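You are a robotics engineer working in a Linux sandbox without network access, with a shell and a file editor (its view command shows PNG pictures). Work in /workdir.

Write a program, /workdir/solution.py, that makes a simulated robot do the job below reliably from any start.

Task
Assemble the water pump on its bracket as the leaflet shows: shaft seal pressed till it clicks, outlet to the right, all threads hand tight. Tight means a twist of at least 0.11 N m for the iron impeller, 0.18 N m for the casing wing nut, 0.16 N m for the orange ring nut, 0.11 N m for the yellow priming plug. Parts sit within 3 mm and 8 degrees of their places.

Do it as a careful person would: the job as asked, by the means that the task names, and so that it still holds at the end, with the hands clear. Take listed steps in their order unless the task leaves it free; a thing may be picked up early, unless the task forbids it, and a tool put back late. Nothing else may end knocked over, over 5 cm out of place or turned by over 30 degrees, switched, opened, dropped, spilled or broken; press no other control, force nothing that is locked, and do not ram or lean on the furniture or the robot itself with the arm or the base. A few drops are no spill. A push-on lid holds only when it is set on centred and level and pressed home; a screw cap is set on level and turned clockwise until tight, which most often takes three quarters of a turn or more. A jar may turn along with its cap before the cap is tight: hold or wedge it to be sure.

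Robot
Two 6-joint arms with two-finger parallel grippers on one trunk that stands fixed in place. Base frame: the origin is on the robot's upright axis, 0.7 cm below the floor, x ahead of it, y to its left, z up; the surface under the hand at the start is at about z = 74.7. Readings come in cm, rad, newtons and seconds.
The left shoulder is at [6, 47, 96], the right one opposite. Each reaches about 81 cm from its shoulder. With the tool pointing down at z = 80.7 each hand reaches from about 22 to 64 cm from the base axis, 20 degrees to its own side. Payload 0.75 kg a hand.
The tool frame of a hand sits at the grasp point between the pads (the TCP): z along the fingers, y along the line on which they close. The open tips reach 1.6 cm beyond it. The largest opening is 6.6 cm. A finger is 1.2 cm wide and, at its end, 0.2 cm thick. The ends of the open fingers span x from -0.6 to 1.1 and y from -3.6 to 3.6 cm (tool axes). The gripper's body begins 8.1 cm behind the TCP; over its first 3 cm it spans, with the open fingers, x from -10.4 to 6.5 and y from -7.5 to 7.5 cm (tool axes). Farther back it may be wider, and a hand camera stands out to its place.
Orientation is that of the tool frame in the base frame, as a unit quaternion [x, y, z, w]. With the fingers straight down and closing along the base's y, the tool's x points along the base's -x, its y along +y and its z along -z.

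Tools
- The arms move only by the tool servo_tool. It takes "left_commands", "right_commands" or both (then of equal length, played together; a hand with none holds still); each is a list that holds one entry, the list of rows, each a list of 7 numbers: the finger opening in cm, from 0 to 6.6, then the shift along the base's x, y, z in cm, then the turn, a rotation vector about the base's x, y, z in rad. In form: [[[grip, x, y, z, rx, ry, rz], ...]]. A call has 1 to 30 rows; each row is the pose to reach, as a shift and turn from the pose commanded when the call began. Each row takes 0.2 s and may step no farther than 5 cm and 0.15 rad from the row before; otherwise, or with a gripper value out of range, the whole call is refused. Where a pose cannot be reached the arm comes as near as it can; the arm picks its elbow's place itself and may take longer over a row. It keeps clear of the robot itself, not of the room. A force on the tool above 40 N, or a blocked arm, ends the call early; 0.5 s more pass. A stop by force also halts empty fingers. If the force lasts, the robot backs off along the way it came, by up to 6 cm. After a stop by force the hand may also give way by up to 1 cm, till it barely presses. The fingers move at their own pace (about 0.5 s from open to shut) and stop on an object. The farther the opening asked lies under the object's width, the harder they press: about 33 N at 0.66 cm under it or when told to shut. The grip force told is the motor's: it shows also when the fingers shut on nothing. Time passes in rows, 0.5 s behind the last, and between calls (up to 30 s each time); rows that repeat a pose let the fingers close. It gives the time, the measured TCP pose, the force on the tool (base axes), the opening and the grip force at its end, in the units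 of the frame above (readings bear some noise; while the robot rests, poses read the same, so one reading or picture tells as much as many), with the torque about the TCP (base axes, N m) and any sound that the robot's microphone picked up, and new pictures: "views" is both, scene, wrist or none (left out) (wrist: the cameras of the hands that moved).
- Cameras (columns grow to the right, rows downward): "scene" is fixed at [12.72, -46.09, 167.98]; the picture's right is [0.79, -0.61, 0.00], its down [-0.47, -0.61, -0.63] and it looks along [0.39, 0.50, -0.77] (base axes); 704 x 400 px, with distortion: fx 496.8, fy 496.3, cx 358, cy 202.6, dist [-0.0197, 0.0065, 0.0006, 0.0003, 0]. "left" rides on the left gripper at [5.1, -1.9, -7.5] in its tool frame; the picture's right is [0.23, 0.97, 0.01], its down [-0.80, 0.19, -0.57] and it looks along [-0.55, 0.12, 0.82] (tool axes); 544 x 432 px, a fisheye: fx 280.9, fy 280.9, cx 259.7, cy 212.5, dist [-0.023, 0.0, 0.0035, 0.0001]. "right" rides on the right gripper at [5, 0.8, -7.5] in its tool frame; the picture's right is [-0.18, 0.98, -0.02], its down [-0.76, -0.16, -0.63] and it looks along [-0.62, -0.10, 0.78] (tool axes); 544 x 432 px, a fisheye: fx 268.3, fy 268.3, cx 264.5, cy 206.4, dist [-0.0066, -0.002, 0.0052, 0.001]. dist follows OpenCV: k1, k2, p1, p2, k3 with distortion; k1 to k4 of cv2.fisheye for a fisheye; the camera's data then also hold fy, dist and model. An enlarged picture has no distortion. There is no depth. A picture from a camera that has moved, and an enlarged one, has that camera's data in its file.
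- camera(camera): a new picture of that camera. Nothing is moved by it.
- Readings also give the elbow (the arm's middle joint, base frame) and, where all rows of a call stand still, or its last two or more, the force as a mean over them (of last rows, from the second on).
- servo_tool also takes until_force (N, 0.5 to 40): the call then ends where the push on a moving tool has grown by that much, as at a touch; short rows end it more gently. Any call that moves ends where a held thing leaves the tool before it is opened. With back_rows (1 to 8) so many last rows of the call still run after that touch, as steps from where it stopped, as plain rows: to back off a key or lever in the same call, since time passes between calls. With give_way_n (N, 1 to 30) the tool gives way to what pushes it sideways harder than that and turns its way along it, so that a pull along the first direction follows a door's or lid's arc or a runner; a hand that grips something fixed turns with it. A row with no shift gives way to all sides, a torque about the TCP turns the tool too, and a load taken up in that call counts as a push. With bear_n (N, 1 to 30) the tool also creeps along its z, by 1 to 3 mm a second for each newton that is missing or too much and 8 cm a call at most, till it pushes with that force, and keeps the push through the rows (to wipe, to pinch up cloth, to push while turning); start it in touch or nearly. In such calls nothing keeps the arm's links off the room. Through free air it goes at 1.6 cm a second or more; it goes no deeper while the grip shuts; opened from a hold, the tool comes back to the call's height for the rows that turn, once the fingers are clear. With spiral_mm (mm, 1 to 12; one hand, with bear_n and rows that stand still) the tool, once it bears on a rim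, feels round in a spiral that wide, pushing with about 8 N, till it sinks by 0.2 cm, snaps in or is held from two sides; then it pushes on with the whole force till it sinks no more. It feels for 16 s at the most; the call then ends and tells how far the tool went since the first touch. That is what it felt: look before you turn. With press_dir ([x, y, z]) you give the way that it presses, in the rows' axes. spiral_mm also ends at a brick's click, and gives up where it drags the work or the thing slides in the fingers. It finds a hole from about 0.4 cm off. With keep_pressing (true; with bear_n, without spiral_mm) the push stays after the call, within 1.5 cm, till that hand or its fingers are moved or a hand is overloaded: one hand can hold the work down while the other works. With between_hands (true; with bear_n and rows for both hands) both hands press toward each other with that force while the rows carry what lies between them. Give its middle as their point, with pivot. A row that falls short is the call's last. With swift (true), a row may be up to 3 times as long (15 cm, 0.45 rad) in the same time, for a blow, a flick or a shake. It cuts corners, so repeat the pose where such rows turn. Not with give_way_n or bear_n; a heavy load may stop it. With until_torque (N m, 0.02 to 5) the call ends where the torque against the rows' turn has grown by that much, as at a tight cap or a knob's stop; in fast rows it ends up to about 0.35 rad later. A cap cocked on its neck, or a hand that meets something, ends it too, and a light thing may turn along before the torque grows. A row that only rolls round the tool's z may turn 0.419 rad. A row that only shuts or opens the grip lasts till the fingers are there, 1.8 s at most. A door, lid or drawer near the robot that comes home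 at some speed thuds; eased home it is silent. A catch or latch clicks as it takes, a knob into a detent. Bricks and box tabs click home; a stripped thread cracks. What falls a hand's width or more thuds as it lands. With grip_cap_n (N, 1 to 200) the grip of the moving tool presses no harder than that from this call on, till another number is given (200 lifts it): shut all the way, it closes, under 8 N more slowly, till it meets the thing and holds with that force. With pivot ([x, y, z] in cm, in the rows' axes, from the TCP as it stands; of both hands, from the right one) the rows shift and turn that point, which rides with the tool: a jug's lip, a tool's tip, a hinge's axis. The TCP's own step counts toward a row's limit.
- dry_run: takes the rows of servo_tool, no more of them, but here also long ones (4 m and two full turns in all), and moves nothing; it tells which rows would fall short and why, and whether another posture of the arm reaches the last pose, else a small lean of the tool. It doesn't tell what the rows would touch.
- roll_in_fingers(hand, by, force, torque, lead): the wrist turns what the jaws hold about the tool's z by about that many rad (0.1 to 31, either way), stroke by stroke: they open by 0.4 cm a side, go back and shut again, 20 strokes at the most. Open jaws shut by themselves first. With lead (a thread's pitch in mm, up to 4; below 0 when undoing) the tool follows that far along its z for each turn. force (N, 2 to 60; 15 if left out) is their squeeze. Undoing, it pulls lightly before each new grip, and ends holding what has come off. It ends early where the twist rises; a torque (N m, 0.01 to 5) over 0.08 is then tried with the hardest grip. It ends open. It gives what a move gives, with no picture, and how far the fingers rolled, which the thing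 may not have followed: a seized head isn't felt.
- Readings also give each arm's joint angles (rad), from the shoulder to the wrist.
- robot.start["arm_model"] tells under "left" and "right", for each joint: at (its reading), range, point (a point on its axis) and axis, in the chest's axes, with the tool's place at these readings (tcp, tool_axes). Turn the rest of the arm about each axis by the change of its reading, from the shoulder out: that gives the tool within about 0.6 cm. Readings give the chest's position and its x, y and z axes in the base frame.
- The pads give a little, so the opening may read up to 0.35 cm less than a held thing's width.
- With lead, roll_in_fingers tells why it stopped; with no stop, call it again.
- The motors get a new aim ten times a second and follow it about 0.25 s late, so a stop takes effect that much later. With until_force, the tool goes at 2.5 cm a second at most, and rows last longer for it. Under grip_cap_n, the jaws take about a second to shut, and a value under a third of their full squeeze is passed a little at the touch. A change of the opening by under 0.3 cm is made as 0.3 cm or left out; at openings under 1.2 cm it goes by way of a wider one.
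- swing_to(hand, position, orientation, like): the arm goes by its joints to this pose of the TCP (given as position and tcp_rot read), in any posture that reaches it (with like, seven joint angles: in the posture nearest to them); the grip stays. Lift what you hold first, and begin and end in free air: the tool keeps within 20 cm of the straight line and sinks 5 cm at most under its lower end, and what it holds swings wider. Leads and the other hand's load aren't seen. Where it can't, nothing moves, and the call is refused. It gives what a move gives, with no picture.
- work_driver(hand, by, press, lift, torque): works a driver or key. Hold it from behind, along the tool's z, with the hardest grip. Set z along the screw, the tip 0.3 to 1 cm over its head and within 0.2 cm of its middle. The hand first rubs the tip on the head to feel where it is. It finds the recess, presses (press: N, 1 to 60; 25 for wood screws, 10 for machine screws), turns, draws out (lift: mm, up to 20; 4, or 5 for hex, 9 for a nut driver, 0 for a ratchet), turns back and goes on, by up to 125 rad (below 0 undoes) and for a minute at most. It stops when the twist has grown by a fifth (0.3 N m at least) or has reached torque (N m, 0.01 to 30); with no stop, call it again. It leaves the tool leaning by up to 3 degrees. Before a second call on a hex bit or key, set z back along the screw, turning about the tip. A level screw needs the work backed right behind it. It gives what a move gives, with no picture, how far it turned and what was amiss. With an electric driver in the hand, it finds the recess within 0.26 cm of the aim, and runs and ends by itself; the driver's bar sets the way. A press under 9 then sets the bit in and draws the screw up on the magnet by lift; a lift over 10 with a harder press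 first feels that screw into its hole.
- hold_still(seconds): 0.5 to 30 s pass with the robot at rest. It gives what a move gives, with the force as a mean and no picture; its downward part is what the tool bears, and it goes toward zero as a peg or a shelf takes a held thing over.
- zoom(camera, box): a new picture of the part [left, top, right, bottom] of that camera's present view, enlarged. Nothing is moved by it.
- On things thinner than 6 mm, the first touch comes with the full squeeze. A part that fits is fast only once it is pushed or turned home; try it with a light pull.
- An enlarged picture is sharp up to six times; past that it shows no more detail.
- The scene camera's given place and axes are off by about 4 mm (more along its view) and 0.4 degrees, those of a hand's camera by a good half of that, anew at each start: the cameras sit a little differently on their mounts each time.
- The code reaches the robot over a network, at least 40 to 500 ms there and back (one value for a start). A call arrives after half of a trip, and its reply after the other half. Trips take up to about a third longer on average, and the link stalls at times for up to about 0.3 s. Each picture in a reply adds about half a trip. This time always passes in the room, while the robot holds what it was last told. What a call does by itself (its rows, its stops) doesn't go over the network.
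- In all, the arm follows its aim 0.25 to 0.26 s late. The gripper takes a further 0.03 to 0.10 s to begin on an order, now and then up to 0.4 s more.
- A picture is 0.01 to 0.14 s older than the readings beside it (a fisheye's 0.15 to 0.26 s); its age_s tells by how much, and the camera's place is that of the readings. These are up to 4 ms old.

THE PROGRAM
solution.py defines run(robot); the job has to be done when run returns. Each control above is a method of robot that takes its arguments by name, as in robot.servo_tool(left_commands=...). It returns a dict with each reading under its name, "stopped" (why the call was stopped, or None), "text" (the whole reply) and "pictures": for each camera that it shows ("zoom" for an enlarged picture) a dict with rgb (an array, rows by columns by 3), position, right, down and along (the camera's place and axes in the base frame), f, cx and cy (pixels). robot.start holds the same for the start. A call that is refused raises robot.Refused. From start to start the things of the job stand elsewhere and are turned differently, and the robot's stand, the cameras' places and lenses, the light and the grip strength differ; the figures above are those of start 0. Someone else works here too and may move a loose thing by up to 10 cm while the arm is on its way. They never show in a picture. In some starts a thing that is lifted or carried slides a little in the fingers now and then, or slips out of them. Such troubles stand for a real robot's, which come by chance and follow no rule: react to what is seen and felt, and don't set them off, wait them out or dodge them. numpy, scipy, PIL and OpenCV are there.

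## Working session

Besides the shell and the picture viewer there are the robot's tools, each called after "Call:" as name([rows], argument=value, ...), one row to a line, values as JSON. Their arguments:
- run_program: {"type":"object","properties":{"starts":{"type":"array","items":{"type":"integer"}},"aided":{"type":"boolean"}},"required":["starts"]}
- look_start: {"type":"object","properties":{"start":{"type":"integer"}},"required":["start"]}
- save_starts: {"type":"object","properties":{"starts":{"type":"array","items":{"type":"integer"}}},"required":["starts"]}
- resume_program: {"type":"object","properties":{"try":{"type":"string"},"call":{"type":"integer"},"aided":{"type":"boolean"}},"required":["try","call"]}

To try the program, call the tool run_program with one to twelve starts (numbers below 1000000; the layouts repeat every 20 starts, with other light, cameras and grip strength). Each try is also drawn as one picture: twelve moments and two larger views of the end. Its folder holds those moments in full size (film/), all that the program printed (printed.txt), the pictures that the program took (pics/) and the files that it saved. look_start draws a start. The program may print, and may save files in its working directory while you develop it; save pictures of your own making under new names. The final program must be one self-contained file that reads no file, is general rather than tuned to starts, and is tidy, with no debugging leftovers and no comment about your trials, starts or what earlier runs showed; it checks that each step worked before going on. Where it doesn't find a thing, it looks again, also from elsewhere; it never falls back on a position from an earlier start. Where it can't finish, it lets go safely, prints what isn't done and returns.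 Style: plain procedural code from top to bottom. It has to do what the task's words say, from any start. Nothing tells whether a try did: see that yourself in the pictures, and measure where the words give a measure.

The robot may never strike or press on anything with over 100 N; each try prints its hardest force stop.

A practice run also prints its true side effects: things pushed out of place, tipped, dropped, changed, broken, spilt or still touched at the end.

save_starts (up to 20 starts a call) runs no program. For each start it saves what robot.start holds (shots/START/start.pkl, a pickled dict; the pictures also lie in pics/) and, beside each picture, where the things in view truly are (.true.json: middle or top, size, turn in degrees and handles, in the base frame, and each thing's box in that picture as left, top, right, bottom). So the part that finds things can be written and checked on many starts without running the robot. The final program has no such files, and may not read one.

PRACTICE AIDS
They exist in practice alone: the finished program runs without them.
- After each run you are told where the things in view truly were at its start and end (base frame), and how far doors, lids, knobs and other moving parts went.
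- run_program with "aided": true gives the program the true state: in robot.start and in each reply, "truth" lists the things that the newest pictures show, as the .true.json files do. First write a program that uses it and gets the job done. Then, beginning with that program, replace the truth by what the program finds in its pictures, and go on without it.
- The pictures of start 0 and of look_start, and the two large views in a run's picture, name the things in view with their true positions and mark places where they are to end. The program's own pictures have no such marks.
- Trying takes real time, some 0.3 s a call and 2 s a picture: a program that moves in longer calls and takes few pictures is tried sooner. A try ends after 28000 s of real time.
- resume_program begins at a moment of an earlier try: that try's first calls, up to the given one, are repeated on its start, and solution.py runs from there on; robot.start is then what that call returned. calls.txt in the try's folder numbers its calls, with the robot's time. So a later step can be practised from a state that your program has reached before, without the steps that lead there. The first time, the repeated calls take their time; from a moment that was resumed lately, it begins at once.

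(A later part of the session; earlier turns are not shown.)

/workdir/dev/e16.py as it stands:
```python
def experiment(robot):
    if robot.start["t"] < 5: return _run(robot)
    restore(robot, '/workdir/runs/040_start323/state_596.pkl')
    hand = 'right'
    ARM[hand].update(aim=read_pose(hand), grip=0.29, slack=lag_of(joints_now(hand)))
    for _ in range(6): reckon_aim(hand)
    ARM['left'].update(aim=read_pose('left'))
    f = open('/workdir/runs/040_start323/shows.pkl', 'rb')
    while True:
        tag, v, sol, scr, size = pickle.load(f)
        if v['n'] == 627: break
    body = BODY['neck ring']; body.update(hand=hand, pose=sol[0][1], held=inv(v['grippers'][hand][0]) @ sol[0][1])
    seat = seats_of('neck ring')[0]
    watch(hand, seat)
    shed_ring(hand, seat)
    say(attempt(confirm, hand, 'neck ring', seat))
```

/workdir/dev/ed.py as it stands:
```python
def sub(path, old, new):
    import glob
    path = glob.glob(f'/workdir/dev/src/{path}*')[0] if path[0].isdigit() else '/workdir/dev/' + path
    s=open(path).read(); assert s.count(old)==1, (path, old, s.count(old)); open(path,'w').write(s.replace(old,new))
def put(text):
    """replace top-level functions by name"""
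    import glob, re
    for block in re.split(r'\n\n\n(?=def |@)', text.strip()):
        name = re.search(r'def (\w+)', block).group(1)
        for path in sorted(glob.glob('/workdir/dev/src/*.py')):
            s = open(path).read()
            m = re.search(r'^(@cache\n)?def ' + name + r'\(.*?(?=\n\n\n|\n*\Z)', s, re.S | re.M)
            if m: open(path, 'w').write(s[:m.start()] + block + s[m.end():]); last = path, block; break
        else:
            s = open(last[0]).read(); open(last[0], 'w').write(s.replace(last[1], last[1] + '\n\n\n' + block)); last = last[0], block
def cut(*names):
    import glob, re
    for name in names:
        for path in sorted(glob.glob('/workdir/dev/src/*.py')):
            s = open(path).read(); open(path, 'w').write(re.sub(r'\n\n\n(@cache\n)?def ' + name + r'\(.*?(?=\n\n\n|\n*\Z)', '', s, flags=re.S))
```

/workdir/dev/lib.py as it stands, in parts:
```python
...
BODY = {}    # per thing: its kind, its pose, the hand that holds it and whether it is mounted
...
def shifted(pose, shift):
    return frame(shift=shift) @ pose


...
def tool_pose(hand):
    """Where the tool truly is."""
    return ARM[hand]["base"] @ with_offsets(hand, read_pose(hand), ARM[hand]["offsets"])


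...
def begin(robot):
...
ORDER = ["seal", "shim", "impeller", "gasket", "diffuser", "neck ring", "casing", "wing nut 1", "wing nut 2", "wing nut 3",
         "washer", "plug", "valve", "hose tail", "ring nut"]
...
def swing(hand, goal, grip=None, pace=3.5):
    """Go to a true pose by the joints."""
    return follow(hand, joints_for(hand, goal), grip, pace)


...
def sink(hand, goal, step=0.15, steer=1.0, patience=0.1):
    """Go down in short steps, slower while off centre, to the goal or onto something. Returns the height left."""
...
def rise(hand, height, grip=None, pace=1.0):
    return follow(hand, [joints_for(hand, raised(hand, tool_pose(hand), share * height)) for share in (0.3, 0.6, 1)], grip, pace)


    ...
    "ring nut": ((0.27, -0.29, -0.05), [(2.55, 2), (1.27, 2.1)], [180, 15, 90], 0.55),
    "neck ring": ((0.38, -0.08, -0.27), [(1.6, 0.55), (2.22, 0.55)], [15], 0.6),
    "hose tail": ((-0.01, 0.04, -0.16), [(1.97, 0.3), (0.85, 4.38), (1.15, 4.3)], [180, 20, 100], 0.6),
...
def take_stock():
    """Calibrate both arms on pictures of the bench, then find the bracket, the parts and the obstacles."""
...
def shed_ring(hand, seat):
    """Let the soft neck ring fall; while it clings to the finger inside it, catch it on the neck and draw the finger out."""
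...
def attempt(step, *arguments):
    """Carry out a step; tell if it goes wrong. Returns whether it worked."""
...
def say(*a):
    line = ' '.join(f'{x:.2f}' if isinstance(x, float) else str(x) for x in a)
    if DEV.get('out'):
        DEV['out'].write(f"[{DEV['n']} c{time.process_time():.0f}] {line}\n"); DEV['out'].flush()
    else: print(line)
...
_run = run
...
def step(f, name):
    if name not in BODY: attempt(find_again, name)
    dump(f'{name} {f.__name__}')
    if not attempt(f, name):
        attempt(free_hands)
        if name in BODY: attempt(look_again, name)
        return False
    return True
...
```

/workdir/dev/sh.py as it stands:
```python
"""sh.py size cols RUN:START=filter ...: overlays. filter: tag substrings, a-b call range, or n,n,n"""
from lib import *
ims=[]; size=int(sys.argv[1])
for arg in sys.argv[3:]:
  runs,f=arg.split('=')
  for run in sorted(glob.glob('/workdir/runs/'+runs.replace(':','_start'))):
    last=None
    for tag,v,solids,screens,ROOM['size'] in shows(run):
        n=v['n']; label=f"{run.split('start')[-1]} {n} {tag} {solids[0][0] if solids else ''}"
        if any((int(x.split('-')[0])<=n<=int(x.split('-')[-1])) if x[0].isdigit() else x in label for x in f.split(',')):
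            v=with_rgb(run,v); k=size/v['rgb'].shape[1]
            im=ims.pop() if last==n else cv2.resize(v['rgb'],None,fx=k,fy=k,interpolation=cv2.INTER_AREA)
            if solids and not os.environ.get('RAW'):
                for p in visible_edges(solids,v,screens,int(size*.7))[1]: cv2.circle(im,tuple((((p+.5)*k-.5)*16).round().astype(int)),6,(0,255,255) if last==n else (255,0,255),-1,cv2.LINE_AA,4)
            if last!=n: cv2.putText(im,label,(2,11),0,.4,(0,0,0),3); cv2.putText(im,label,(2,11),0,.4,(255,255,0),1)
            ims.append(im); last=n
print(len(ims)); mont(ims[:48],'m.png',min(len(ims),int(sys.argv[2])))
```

View /workdir/dev/m.png

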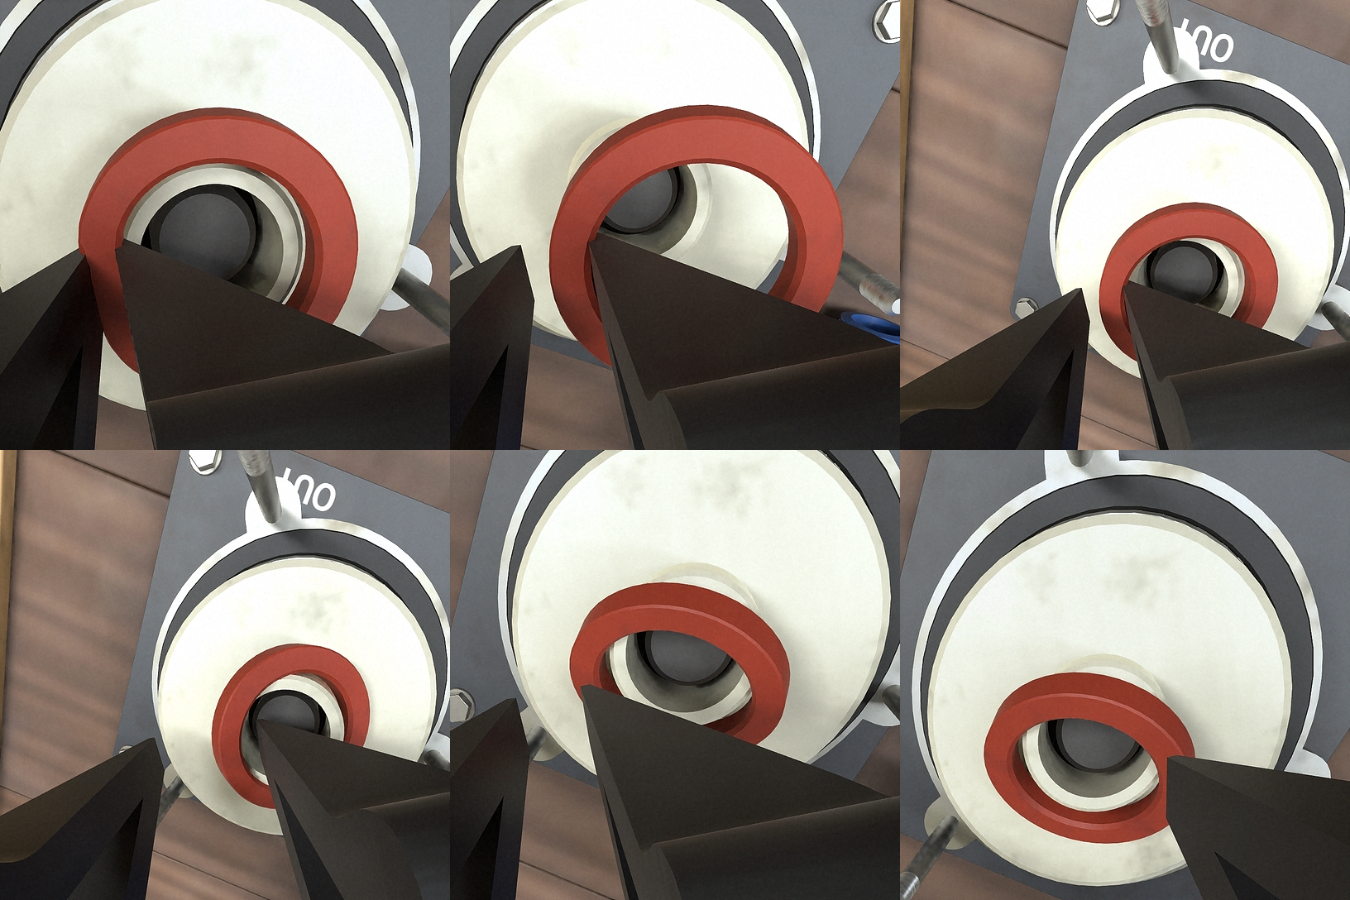

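```bash
cd /workdir/dev; python3 - <<'E'
from ed import *
sub('35','''[(1.6, 0.55), (2.22, 0.55)], [15], 0.6)''','''[(1.6, 0.55), (2.22, 0.55)], [15, 38], 0.6)''')
sub('e16.py','''    say(attempt(confirm, hand, 'neck ring', seat))
''','''    if attempt(confirm, hand, 'neck ring', seat): return
    attempt(free_hands); attempt(look_again, 'neck ring')
    for _ in range(3):
        if BODY.get('neck ring', {}).get('mounted'): break
        step(mount, 'neck ring')
''')
E
./b e16
```

```text
(no output)
```

Call:
resume_program(try="040_start323", call=626, aided=true)

```text
start 323: the program ran to its end; ended at 1111 s after 20 calls; force stops 0; side effects: none; picture: runs/043_start323/film.png
truly, at the start (base frame, cm): brass shim middle [50.2, -34.7, 76.4], turned -83.0 degrees; cream diffuser middle [32.6, -11.2, 77.0], turned 100.0 degrees; red neck ring middle [49.2, 22.3, 74.9]; large casing gasket middle [59.1, -38.6, 76.5], turned -98.0 degrees; blue pump casing middle [61.3, -8.3, 77.9], turned -173.0 degrees; check valve middle [66.8, -52.6, 75.7], turned -120.0 degrees; grey hose tail middle [43.2, 3.7, 76.8], turned 143.0 degrees; green plug washer middle [43.5, -38.8, 75.7], turned -85.0 degrees; shaft seal middle [47.9, -52.1, 75.2], turned -72.0 degrees; iron impeller middle [40.5, 24.0, 75.9], turned 146.0 degrees; casing wing nut middle [40.7, -43.8, 76.3], turned -129.0 degrees; casing wing nut middle [37.2, -27.6, 75.3], turned -55.0 degrees; casing wing nut middle [47.0, -45.9, 76.3], turned -112.0 degrees; orange ring nut middle [56.6, 10.5, 75.6], turned -104.0 degrees; yellow priming plug middle [41.9, -55.3, 75.7], turned -121.0 degrees; yellow tee spanner middle [50.0, -58.6, 80.2], turned -2.0 degrees
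truly, at the end (base frame, cm): cream diffuser middle [51.5, -19.1, 80.2], turned 126.0 degrees; red neck ring middle [51.6, -19.3, 81.2]; large casing gasket middle [51.5, -19.1, 77.9], turned -56.0 degrees; blue pump casing middle [61.3, -8.3, 77.9], turned -173.0 degrees; check valve middle [66.8, -52.6, 75.7], turned -120.0 degrees; grey hose tail middle [43.2, 3.7, 76.8], turned 143.0 degrees; green plug washer middle [43.5, -38.8, 75.7], turned -85.0 degrees; iron impeller middle [51.5, -19.1, 80.4], turned 172.0 degrees; casing wing nut middle [40.7, -43.8, 76.3], turned -129.0 degrees; casing wing nut middle [37.2, -27.6, 75.3], turned -55.0 degrees; casing wing nut middle [47.0, -45.9, 76.3], turned -112.0 degrees; orange ring nut middle [56.6, 10.5, 75.6], turned -104.0 degrees; yellow priming plug middle [41.9, -55.3, 75.7], turned -121.0 degrees; water pump leaflet middle [81.7, -24.9, 87.4], turned -92.0 degrees; rubber grommet middle [44.2, 39.3, 76.5], turned -126.0 degrees; rubber grommet middle [47.3, 47.5, 76.6], turned -92.0 degrees
real 55 cpu 2 pics 6 mem 131
```

```bash
cd /workdir/dev; cut -c1-170 ../runs/043_start323/out.txt; python3 sh.py 360 5 '043:323=600-900'
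```

```text
[597 c1] watch [ 0.2  0.1  0.1  0.  -0.  -0. ] -0.10 sway [0.5 0.6 0.3] off [-0.3 -4.2 74.7  0.5  0.4 16.7]
[600 c1] cling 0.01 [-3.3  11.45  0.26 -2.6   2.8   3.34]
[607 c1] dipped [-3.52  2.21  0.88]
[609 c1] wide [-3.92  3.74  0.89]
[613 c2] cling -0.47 [-0.89 -0.17 -0.1  -2.24 -0.33 -8.01]
[616 c2] SEATED neck ring [ 0.6 -2.3 -0.   0.9 -1.5 -0.6] ([51.6, -19.3, 81.2], None, None)
5
```

View /workdir/dev/m.png

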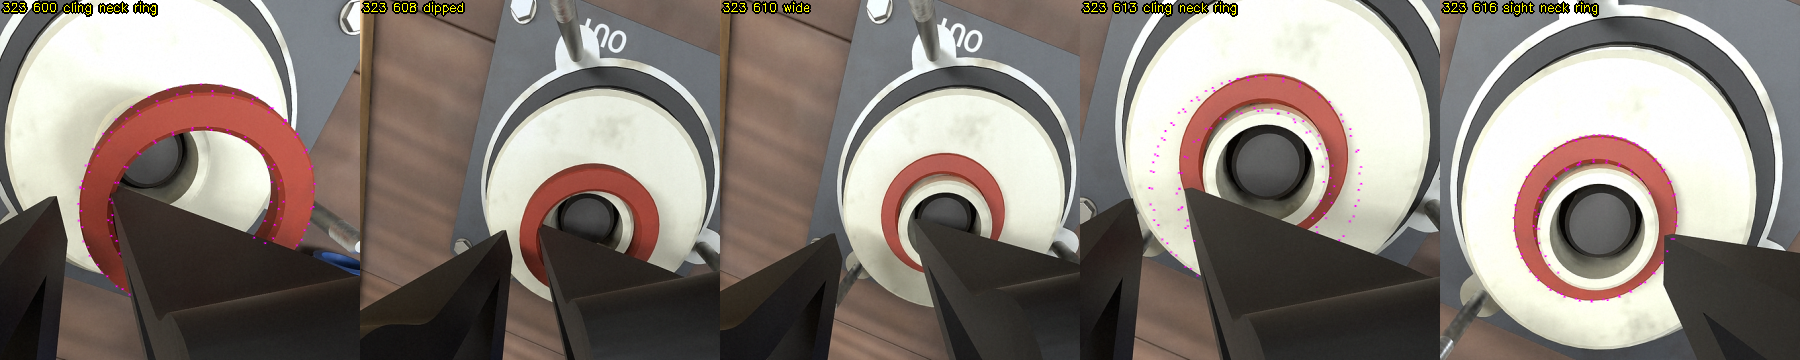

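```bash
cd /workdir/dev; python3 - <<'E'
from ed import *
sub('e16.py','''    shed_ring(hand, seat)
''','''    t = tool_pose(hand); rise(hand, 0.8); swing(hand, shifted(t, [0.55, 0.15, 0.8])); sink(hand, shifted(t, [0.55, 0.15, 0.15]))
    shed_ring(hand, seat)
''')
E
./b e16
```

```text
(no output)
```

Call:
resume_program(try="040_start323", call=626, aided=true)

```text
start 323: the program ran to its end; ended at 1196 s after 82 calls; force stops 0; side effects: none; picture: runs/044_start323/film.png
truly, at the start (base frame, cm): brass shim middle [50.2, -34.7, 76.4], turned -83.0 degrees; cream diffuser middle [32.6, -11.2, 77.0], turned 100.0 degrees; red neck ring middle [49.2, 22.3, 74.9]; large casing gasket middle [59.1, -38.6, 76.5], turned -98.0 degrees; blue pump casing middle [61.3, -8.3, 77.9], turned -173.0 degrees; check valve middle [66.8, -52.6, 75.7], turned -120.0 degrees; grey hose tail middle [43.2, 3.7, 76.8], turned 143.0 degrees; green plug washer middle [43.5, -38.8, 75.7], turned -85.0 degrees; shaft seal middle [47.9, -52.1, 75.2], turned -72.0 degrees; iron impeller middle [40.5, 24.0, 75.9], turned 146.0 degrees; casing wing nut middle [40.7, -43.8, 76.3], turned -129.0 degrees; casing wing nut middle [37.2, -27.6, 75.3], turned -55.0 degrees; casing wing nut middle [47.0, -45.9, 76.3], turned -112.0 degrees; orange ring nut middle [56.6, 10.5, 75.6], turned -104.0 degrees; yellow priming plug middle [41.9, -55.3, 75.7], turned -121.0 degrees; yellow tee spanner middle [50.0, -58.6, 80.2], turned -2.0 degrees
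truly, at the end (base frame, cm): cream diffuser middle [51.6, -19.1, 80.2], turned 128.0 degrees; red neck ring middle [51.4, -19.1, 81.2]; large casing gasket middle [51.5, -19.1, 77.9], turned -56.0 degrees; blue pump casing middle [61.3, -8.3, 77.9], turned -173.0 degrees; check valve middle [66.8, -52.6, 75.7], turned -120.0 degrees; grey hose tail middle [43.2, 3.7, 76.8], turned 143.0 degrees; green plug washer middle [43.5, -38.8, 75.7], turned -85.0 degrees; iron impeller middle [51.5, -19.1, 80.4], turned 172.0 degrees; casing wing nut middle [40.7, -43.8, 76.3], turned -129.0 degrees; casing wing nut middle [47.0, -45.9, 76.3], turned -112.0 degrees; orange ring nut middle [56.6, 10.5, 75.6], turned -104.0 degrees; yellow priming plug middle [41.9, -55.3, 75.7], turned -121.0 degrees; rubber grommet middle [44.2, 39.3, 76.5], turned -126.0 degrees; water pump leaflet middle [81.7, -24.9, 87.4], turned -92.0 degrees; rubber grommet middle [47.3, 47.5, 76.6], turned -92.0 degrees; rubber grommet middle [52.2, 46.8, 76.5], turned -36.0 degrees
Setback at 1123 s: the neck ring is not seen in its place
real 201 cpu 9 pics 16 mem 142
```

```bash
cd /workdir/dev; cut -c1-170 ../runs/044_start323/out.txt; python3 sh.py 300 6 '044:323=500-1200'
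```

```text
[597 c1] watch [ 0.2  0.1  0.1  0.  -0.  -0. ] -0.10 sway [0.5 0.6 0.3] off [-0.3 -4.2 74.7  0.5  0.4 16.7]
[607 c2] cling -0.01 [-3.49 11.41  0.19 -2.64  2.82  3.37]
[618 c2] dipped [-1.94  3.18  1.08]
[620 c2] wide [-1.76  3.6   1.19]
[624 c2] cling -0.48 [-2.49 -4.9   0.14 -2.26  3.22  0.01]
[627 c2] sight neck ring [-4.14 15.44 -0.    3.93  0.23  3.58] -0.31
[627 c2] SETBACK the neck ring is not seen in its place 
[632 c2] inspect neck ring [ 52.19 -18.72   6.43] tilt 6.50 -0.47
[635 c3] inspect neck ring [ 52.23 -18.56   7.47] tilt 33.84 0.03
[635 c3] STATE neck ring mount
[635 c4] plan neck ring 0.00 ('right', True, array([30., 40.]), np.float64(0.6)) 6.42
[635 c5] tilted [0. 0. 0.] [0.7 0.7]
[637 c5] sight neck ring [-0.05 -0.35  0.08  0.17 -0.41  0.9 ] -0.02
[637 c5] tilted [0. 0. 0.] [0.49 0.49]
[643 c5] sight neck ring [ 0.09  0.33 -0.1  -0.24 -0.42  0.57] -0.09
[643 c5] tilted [0. 0. 0.] [0.34 0.34]
[656 c5] at grip [0.99 0.46 1.69] 3.00
[657 c5] gap 0.30 0.62 3.30
[659 c6] watch [-4.1 -3.2  3.4  2.9  3.7  0.2] -0.18 -0.05
[661 c7] watch [-1.1 -0.5  0.9  0.2  0.4  0.1] -0.10 sway [0.5 0.8 0.8] off [ 1.1 -0.7 -0.1 -0.9 -1.  30.6]
[665 c8] watch [ 0.1  0.  -0.  -0.1 -0.   0. ] -0.12 sway [-0.1  0.4  0.6] off [-0.2  0.3  0.   0.2  0.1 20.7]
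[667 c8] aligned [ 0.2  0.1 -1.3]
[671 c8] down [-0.4 -1.  -1.4] [-1.2, 0.2, 8.1] ([51.7, -19.3, 82.9], None, None)
[672 c8] watch [-0.3  0.2  0.2  0.2  0.1 -0.2] -0.12 sway [0.2 1.  0.5] off [ 0.2 -0.1  0.1 -0.1  0.6 18.3]
[675 c9] cling -0.48 [-3.46 -0.62 -0.04 -4.83  0.01 -4.14]
[678 c9] SEATED neck ring [ 0.3 -0.6  0.  -1.4 -0.  -0.5] ([51.4, -19.1, 81.2], None, None)
16
```

View /workdir/dev/m.png

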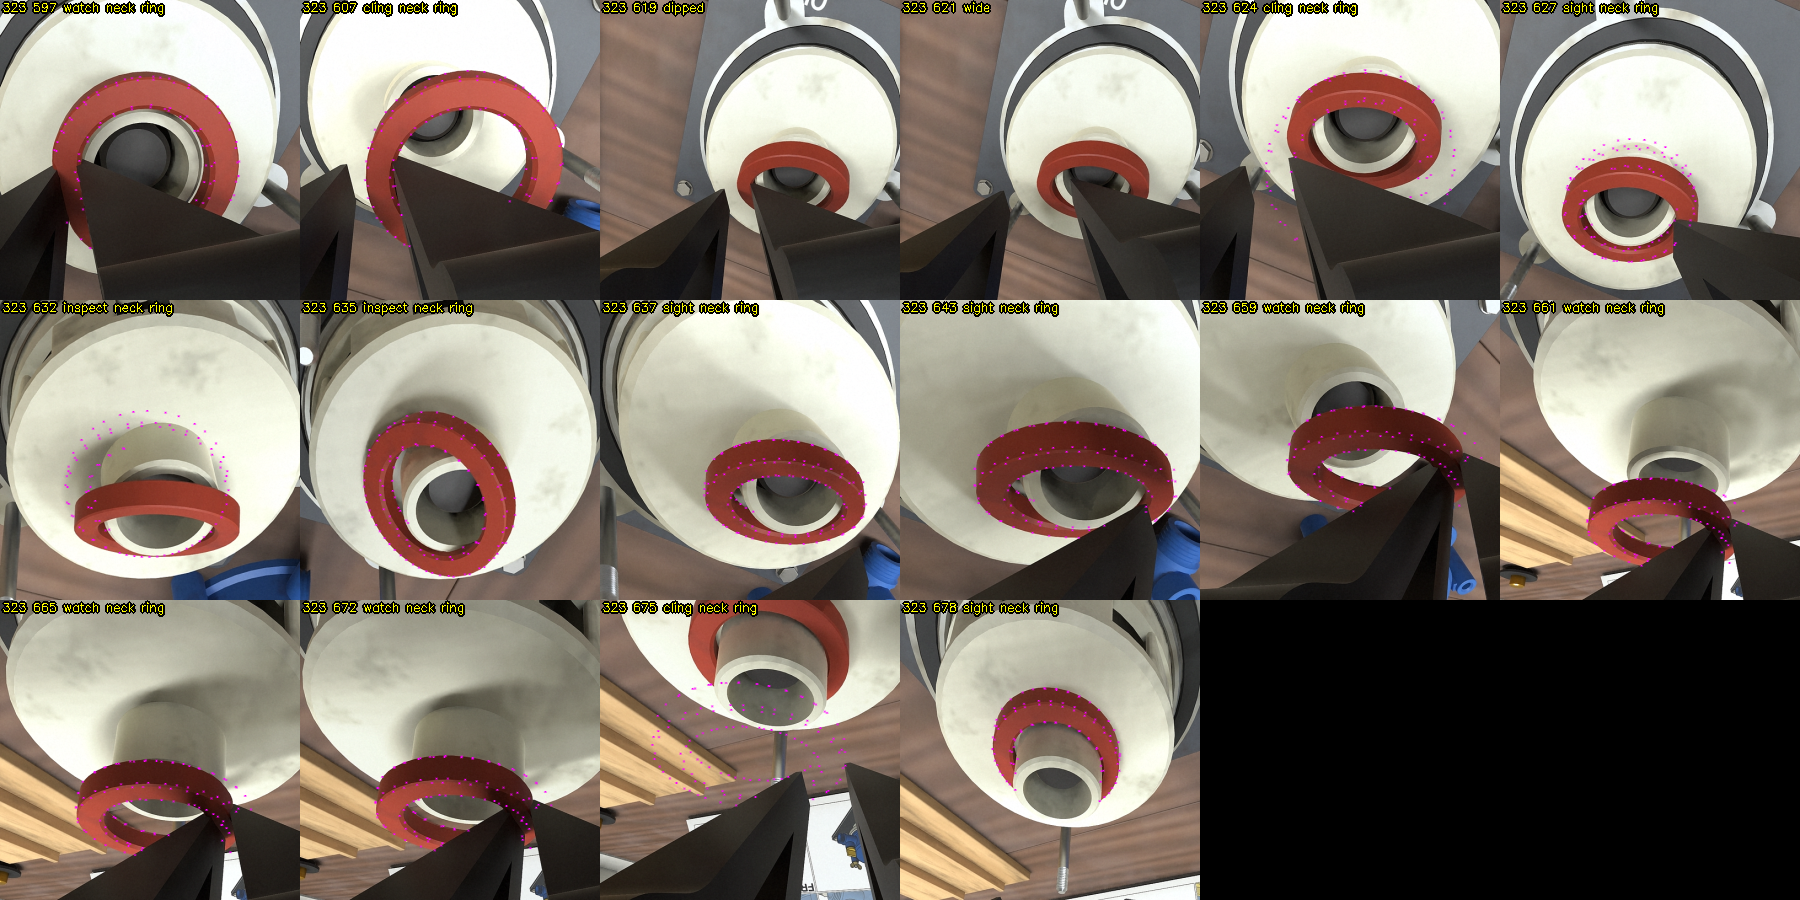

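```bash
cd /workdir/dev; sed -i "/pic('dipped'/d;/pic('wide'/d" src/45_handle.py
cat > e17.py <<'E'
def experiment(robot):
    if not robot.start.get("truth"): return _run(robot)
    begin(robot); take_stock()
    say('found', {n: BODY[n]['pose'][:3, 3].round(1).tolist() for n in ('seal',) if n in BODY}, [n for n in ORDER if n not in BODY])
E
./b e17
```

```text
(no output)
```

Call:
run_program(starts=[330,238,437], aided=true)

```text
start 330: the program ran to its end; ended at 362 s after 201 calls; force stops 0; side effects: none; picture: runs/045_start330/film.png
truly, at the start (base frame, cm): brass shim middle [47.3, -22.2, 74.6], turned -110.0 degrees; cream diffuser middle [36.8, 6.5, 76.0], turned 136.0 degrees; red neck ring middle [34.6, 40.6, 73.8]; large casing gasket middle [59.3, -25.5, 75.4], turned -95.0 degrees; blue pump casing middle [57.3, 9.4, 76.8], turned -118.0 degrees; check valve middle [59.9, -43.8, 74.6], turned -44.0 degrees; grey hose tail middle [56.1, 42.0, 75.7], turned 59.0 degrees; green plug washer middle [46.2, -26.4, 74.6], turned -107.0 degrees; shaft seal middle [75.1, -38.0, 74.1], turned -33.0 degrees; iron impeller middle [31.4, 21.4, 74.8], turned 78.0 degrees; casing wing nut middle [64.8, -12.8, 74.3], turned -68.0 degrees; casing wing nut middle [41.0, -14.4, 74.3], turned -125.0 degrees; casing wing nut middle [36.2, -14.6, 74.3], turned 65.0 degrees; orange ring nut middle [49.9, 34.0, 74.6], turned -35.0 degrees; yellow priming plug middle [55.8, -14.4, 74.6], turned 3.0 degrees
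truly, at the end (base frame, cm): brass shim middle [47.3, -22.2, 74.6], turned -110.0 degrees; cream diffuser middle [36.8, 6.5, 76.0], turned 136.0 degrees; red neck ring middle [34.6, 40.6, 73.8]; large casing gasket middle [59.3, -25.5, 75.4], turned -95.0 degrees; blue pump casing middle [57.3, 9.4, 76.8], turned -118.0 degrees; check valve middle [59.9, -43.8, 74.6], turned -44.0 degrees; grey hose tail middle [56.1, 42.0, 75.7], turned 59.0 degrees; green plug washer middle [46.2, -26.4, 74.6], turned -107.0 degrees; shaft seal middle [75.1, -38.0, 74.1], turned -33.0 degrees; iron impeller middle [31.4, 21.4, 74.8], turned 78.0 degrees; casing wing nut middle [64.8, -12.8, 74.3], turned -68.0 degrees; casing wing nut middle [41.0, -14.4, 74.3], turned -125.0 degrees; casing wing nut middle [36.2, -14.6, 74.3], turned 65.0 degrees; orange ring nut middle [49.9, 34.0, 74.6], turned -35.0 degrees; yellow priming plug middle [55.8, -14.4, 74.6], turned 3.0 degrees; water pump leaflet middle [80.9, -11.7, 87.2], turned -85.0 degrees
real 331 cpu 57 pics 67 mem 321

start 238: the program ran to its end; ended at 411 s after 216 calls; force stops 0; side effects: none; picture: runs/045_start238/film.png
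truly, at the start (base frame, cm): brass shim middle [41.1, -22.7, 74.6], turned -121.0 degrees; cream diffuser middle [64.3, 6.4, 76.1], turned 162.0 degrees; red neck ring middle [60.9, -12.6, 73.9]; large casing gasket middle [55.3, -29.2, 75.5], turned -105.0 degrees; blue pump casing middle [51.5, 5.2, 77.0], turned -110.0 degrees; grey hose tail middle [67.3, 25.9, 75.8], turned -172.0 degrees; green plug washer middle [44.7, -32.7, 74.7], turned -104.0 degrees; shaft seal middle [38.8, -37.5, 74.7], turned 64.0 degrees; iron impeller middle [38.6, 6.1, 74.9], turned -34.0 degrees; casing wing nut middle [35.7, -26.2, 75.3], turned 21.0 degrees; casing wing nut middle [34.8, -4.3, 74.4], turned 64.0 degrees; casing wing nut middle [33.7, -12.0, 74.4], turned 25.0 degrees; orange ring nut middle [43.1, 25.3, 74.6], turned 66.0 degrees; yellow priming plug middle [40.0, -8.5, 74.7], turned 128.0 degrees; yellow tee spanner middle [40.9, -47.0, 78.7], turned -13.0 degrees; rubber intake sleeve middle [34.4, -45.5, 75.0], turned -99.0 degrees
truly, at the end (base frame, cm): brass shim middle [41.1, -22.7, 74.6], turned -121.0 degrees; cream diffuser middle [64.3, 6.4, 76.1], turned 162.0 degrees; red neck ring middle [60.9, -12.6, 73.9]; large casing gasket middle [55.3, -29.2, 75.5], turned -105.0 degrees; blue pump casing middle [51.5, 5.2, 77.0], turned -110.0 degrees; check valve middle [61.5, -48.8, 74.7], turned 129.0 degrees; grey hose tail middle [67.3, 25.9, 75.8], turned -172.0 degrees; green plug washer middle [44.7, -32.7, 74.7], turned -104.0 degrees; shaft seal middle [38.8, -37.5, 74.7], turned 64.0 degrees; iron impeller middle [38.6, 6.1, 74.9], turned -34.0 degrees; casing wing nut middle [35.7, -26.2, 75.3], turned 21.0 degrees; casing wing nut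 middle [34.8, -4.3, 74.4], turned 64.0 degrees; casing wing nut middle [33.7, -12.0, 74.4], turned 25.0 degrees; orange ring nut middle [43.1, 25.3, 74.6], turned 66.0 degrees; yellow priming plug middle [40.0, -8.5, 74.7], turned 128.0 degrees; rubber grommet middle [54.7, 50.3, 75.4], turned -83.0 degrees
real 385 cpu 69 pics 71 mem 333

start 437: the program ran to its end; ended at 380 s after 201 calls; force stops 0; side effects: none; picture: runs/045_start437/film.png
truly, at the start (base frame, cm): brass shim middle [46.1, -17.5, 75.6], turned -93.0 degrees; cream diffuser middle [32.9, 5.2, 77.0], turned 131.0 degrees; red neck ring middle [43.0, 42.8, 74.9]; large casing gasket middle [59.4, -23.1, 76.5], turned -96.0 degrees; blue pump casing middle [61.7, 20.6, 77.9], turned 21.0 degrees; check valve middle [60.9, -40.7, 75.7], turned -3.0 degrees; grey hose tail middle [73.1, 31.3, 76.7], turned -5.0 degrees; green plug washer middle [43.6, -21.7, 75.6], turned -95.0 degrees; shaft seal middle [71.9, -40.2, 75.2], turned -166.0 degrees; iron impeller middle [58.3, 36.9, 75.9], turned 167.0 degrees; casing wing nut middle [65.0, -8.5, 75.3], turned -16.0 degrees; casing wing nut middle [36.8, -4.5, 75.3], turned 128.0 degrees; casing wing nut middle [41.1, -7.1, 75.3], turned 70.0 degrees; orange ring nut middle [47.5, 22.1, 75.6], turned 177.0 degrees; yellow priming plug middle [63.0, 0.7, 75.7], turned -115.0 degrees; yellow tee spanner middle [48.0, -42.0, 79.9], turned -6.0 degrees
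truly, at the end (base frame, cm): brass shim middle [46.1, -17.5, 75.6], turned -93.0 degrees; cream diffuser middle [32.9, 5.2, 77.0], turned 131.0 degrees; red neck ring middle [43.0, 42.8, 74.9]; large casing gasket middle [59.4, -23.1, 76.5], turned -96.0 degrees; blue pump casing middle [61.7, 20.6, 77.9], turned 21.0 degrees; check valve middle [60.9, -40.7, 75.7], turned -3.0 degrees; grey hose tail middle [73.1, 31.3, 76.7], turned -5.0 degrees; green plug washer middle [43.6, -21.7, 75.6], turned -95.0 degrees; shaft seal middle [71.9, -40.2, 75.2], turned -166.0 degrees; iron impeller middle [58.3, 36.9, 75.9], turned 167.0 degrees; casing wing nut middle [65.0, -8.5, 75.3], turned -16.0 degrees; casing wing nut middle [36.8, -4.5, 75.3], turned 128.0 degrees; casing wing nut middle [41.1, -7.1, 75.3], turned 70.0 degrees; orange ring nut middle [47.5, 22.1, 75.6], turned 177.0 degrees; yellow priming plug middle [63.0, 0.7, 75.7], turned -115.0 degrees; water pump leaflet middle [82.0, -9.9, 88.0], turned -97.0 degrees
real 353 cpu 62 pics 67 mem 322
```

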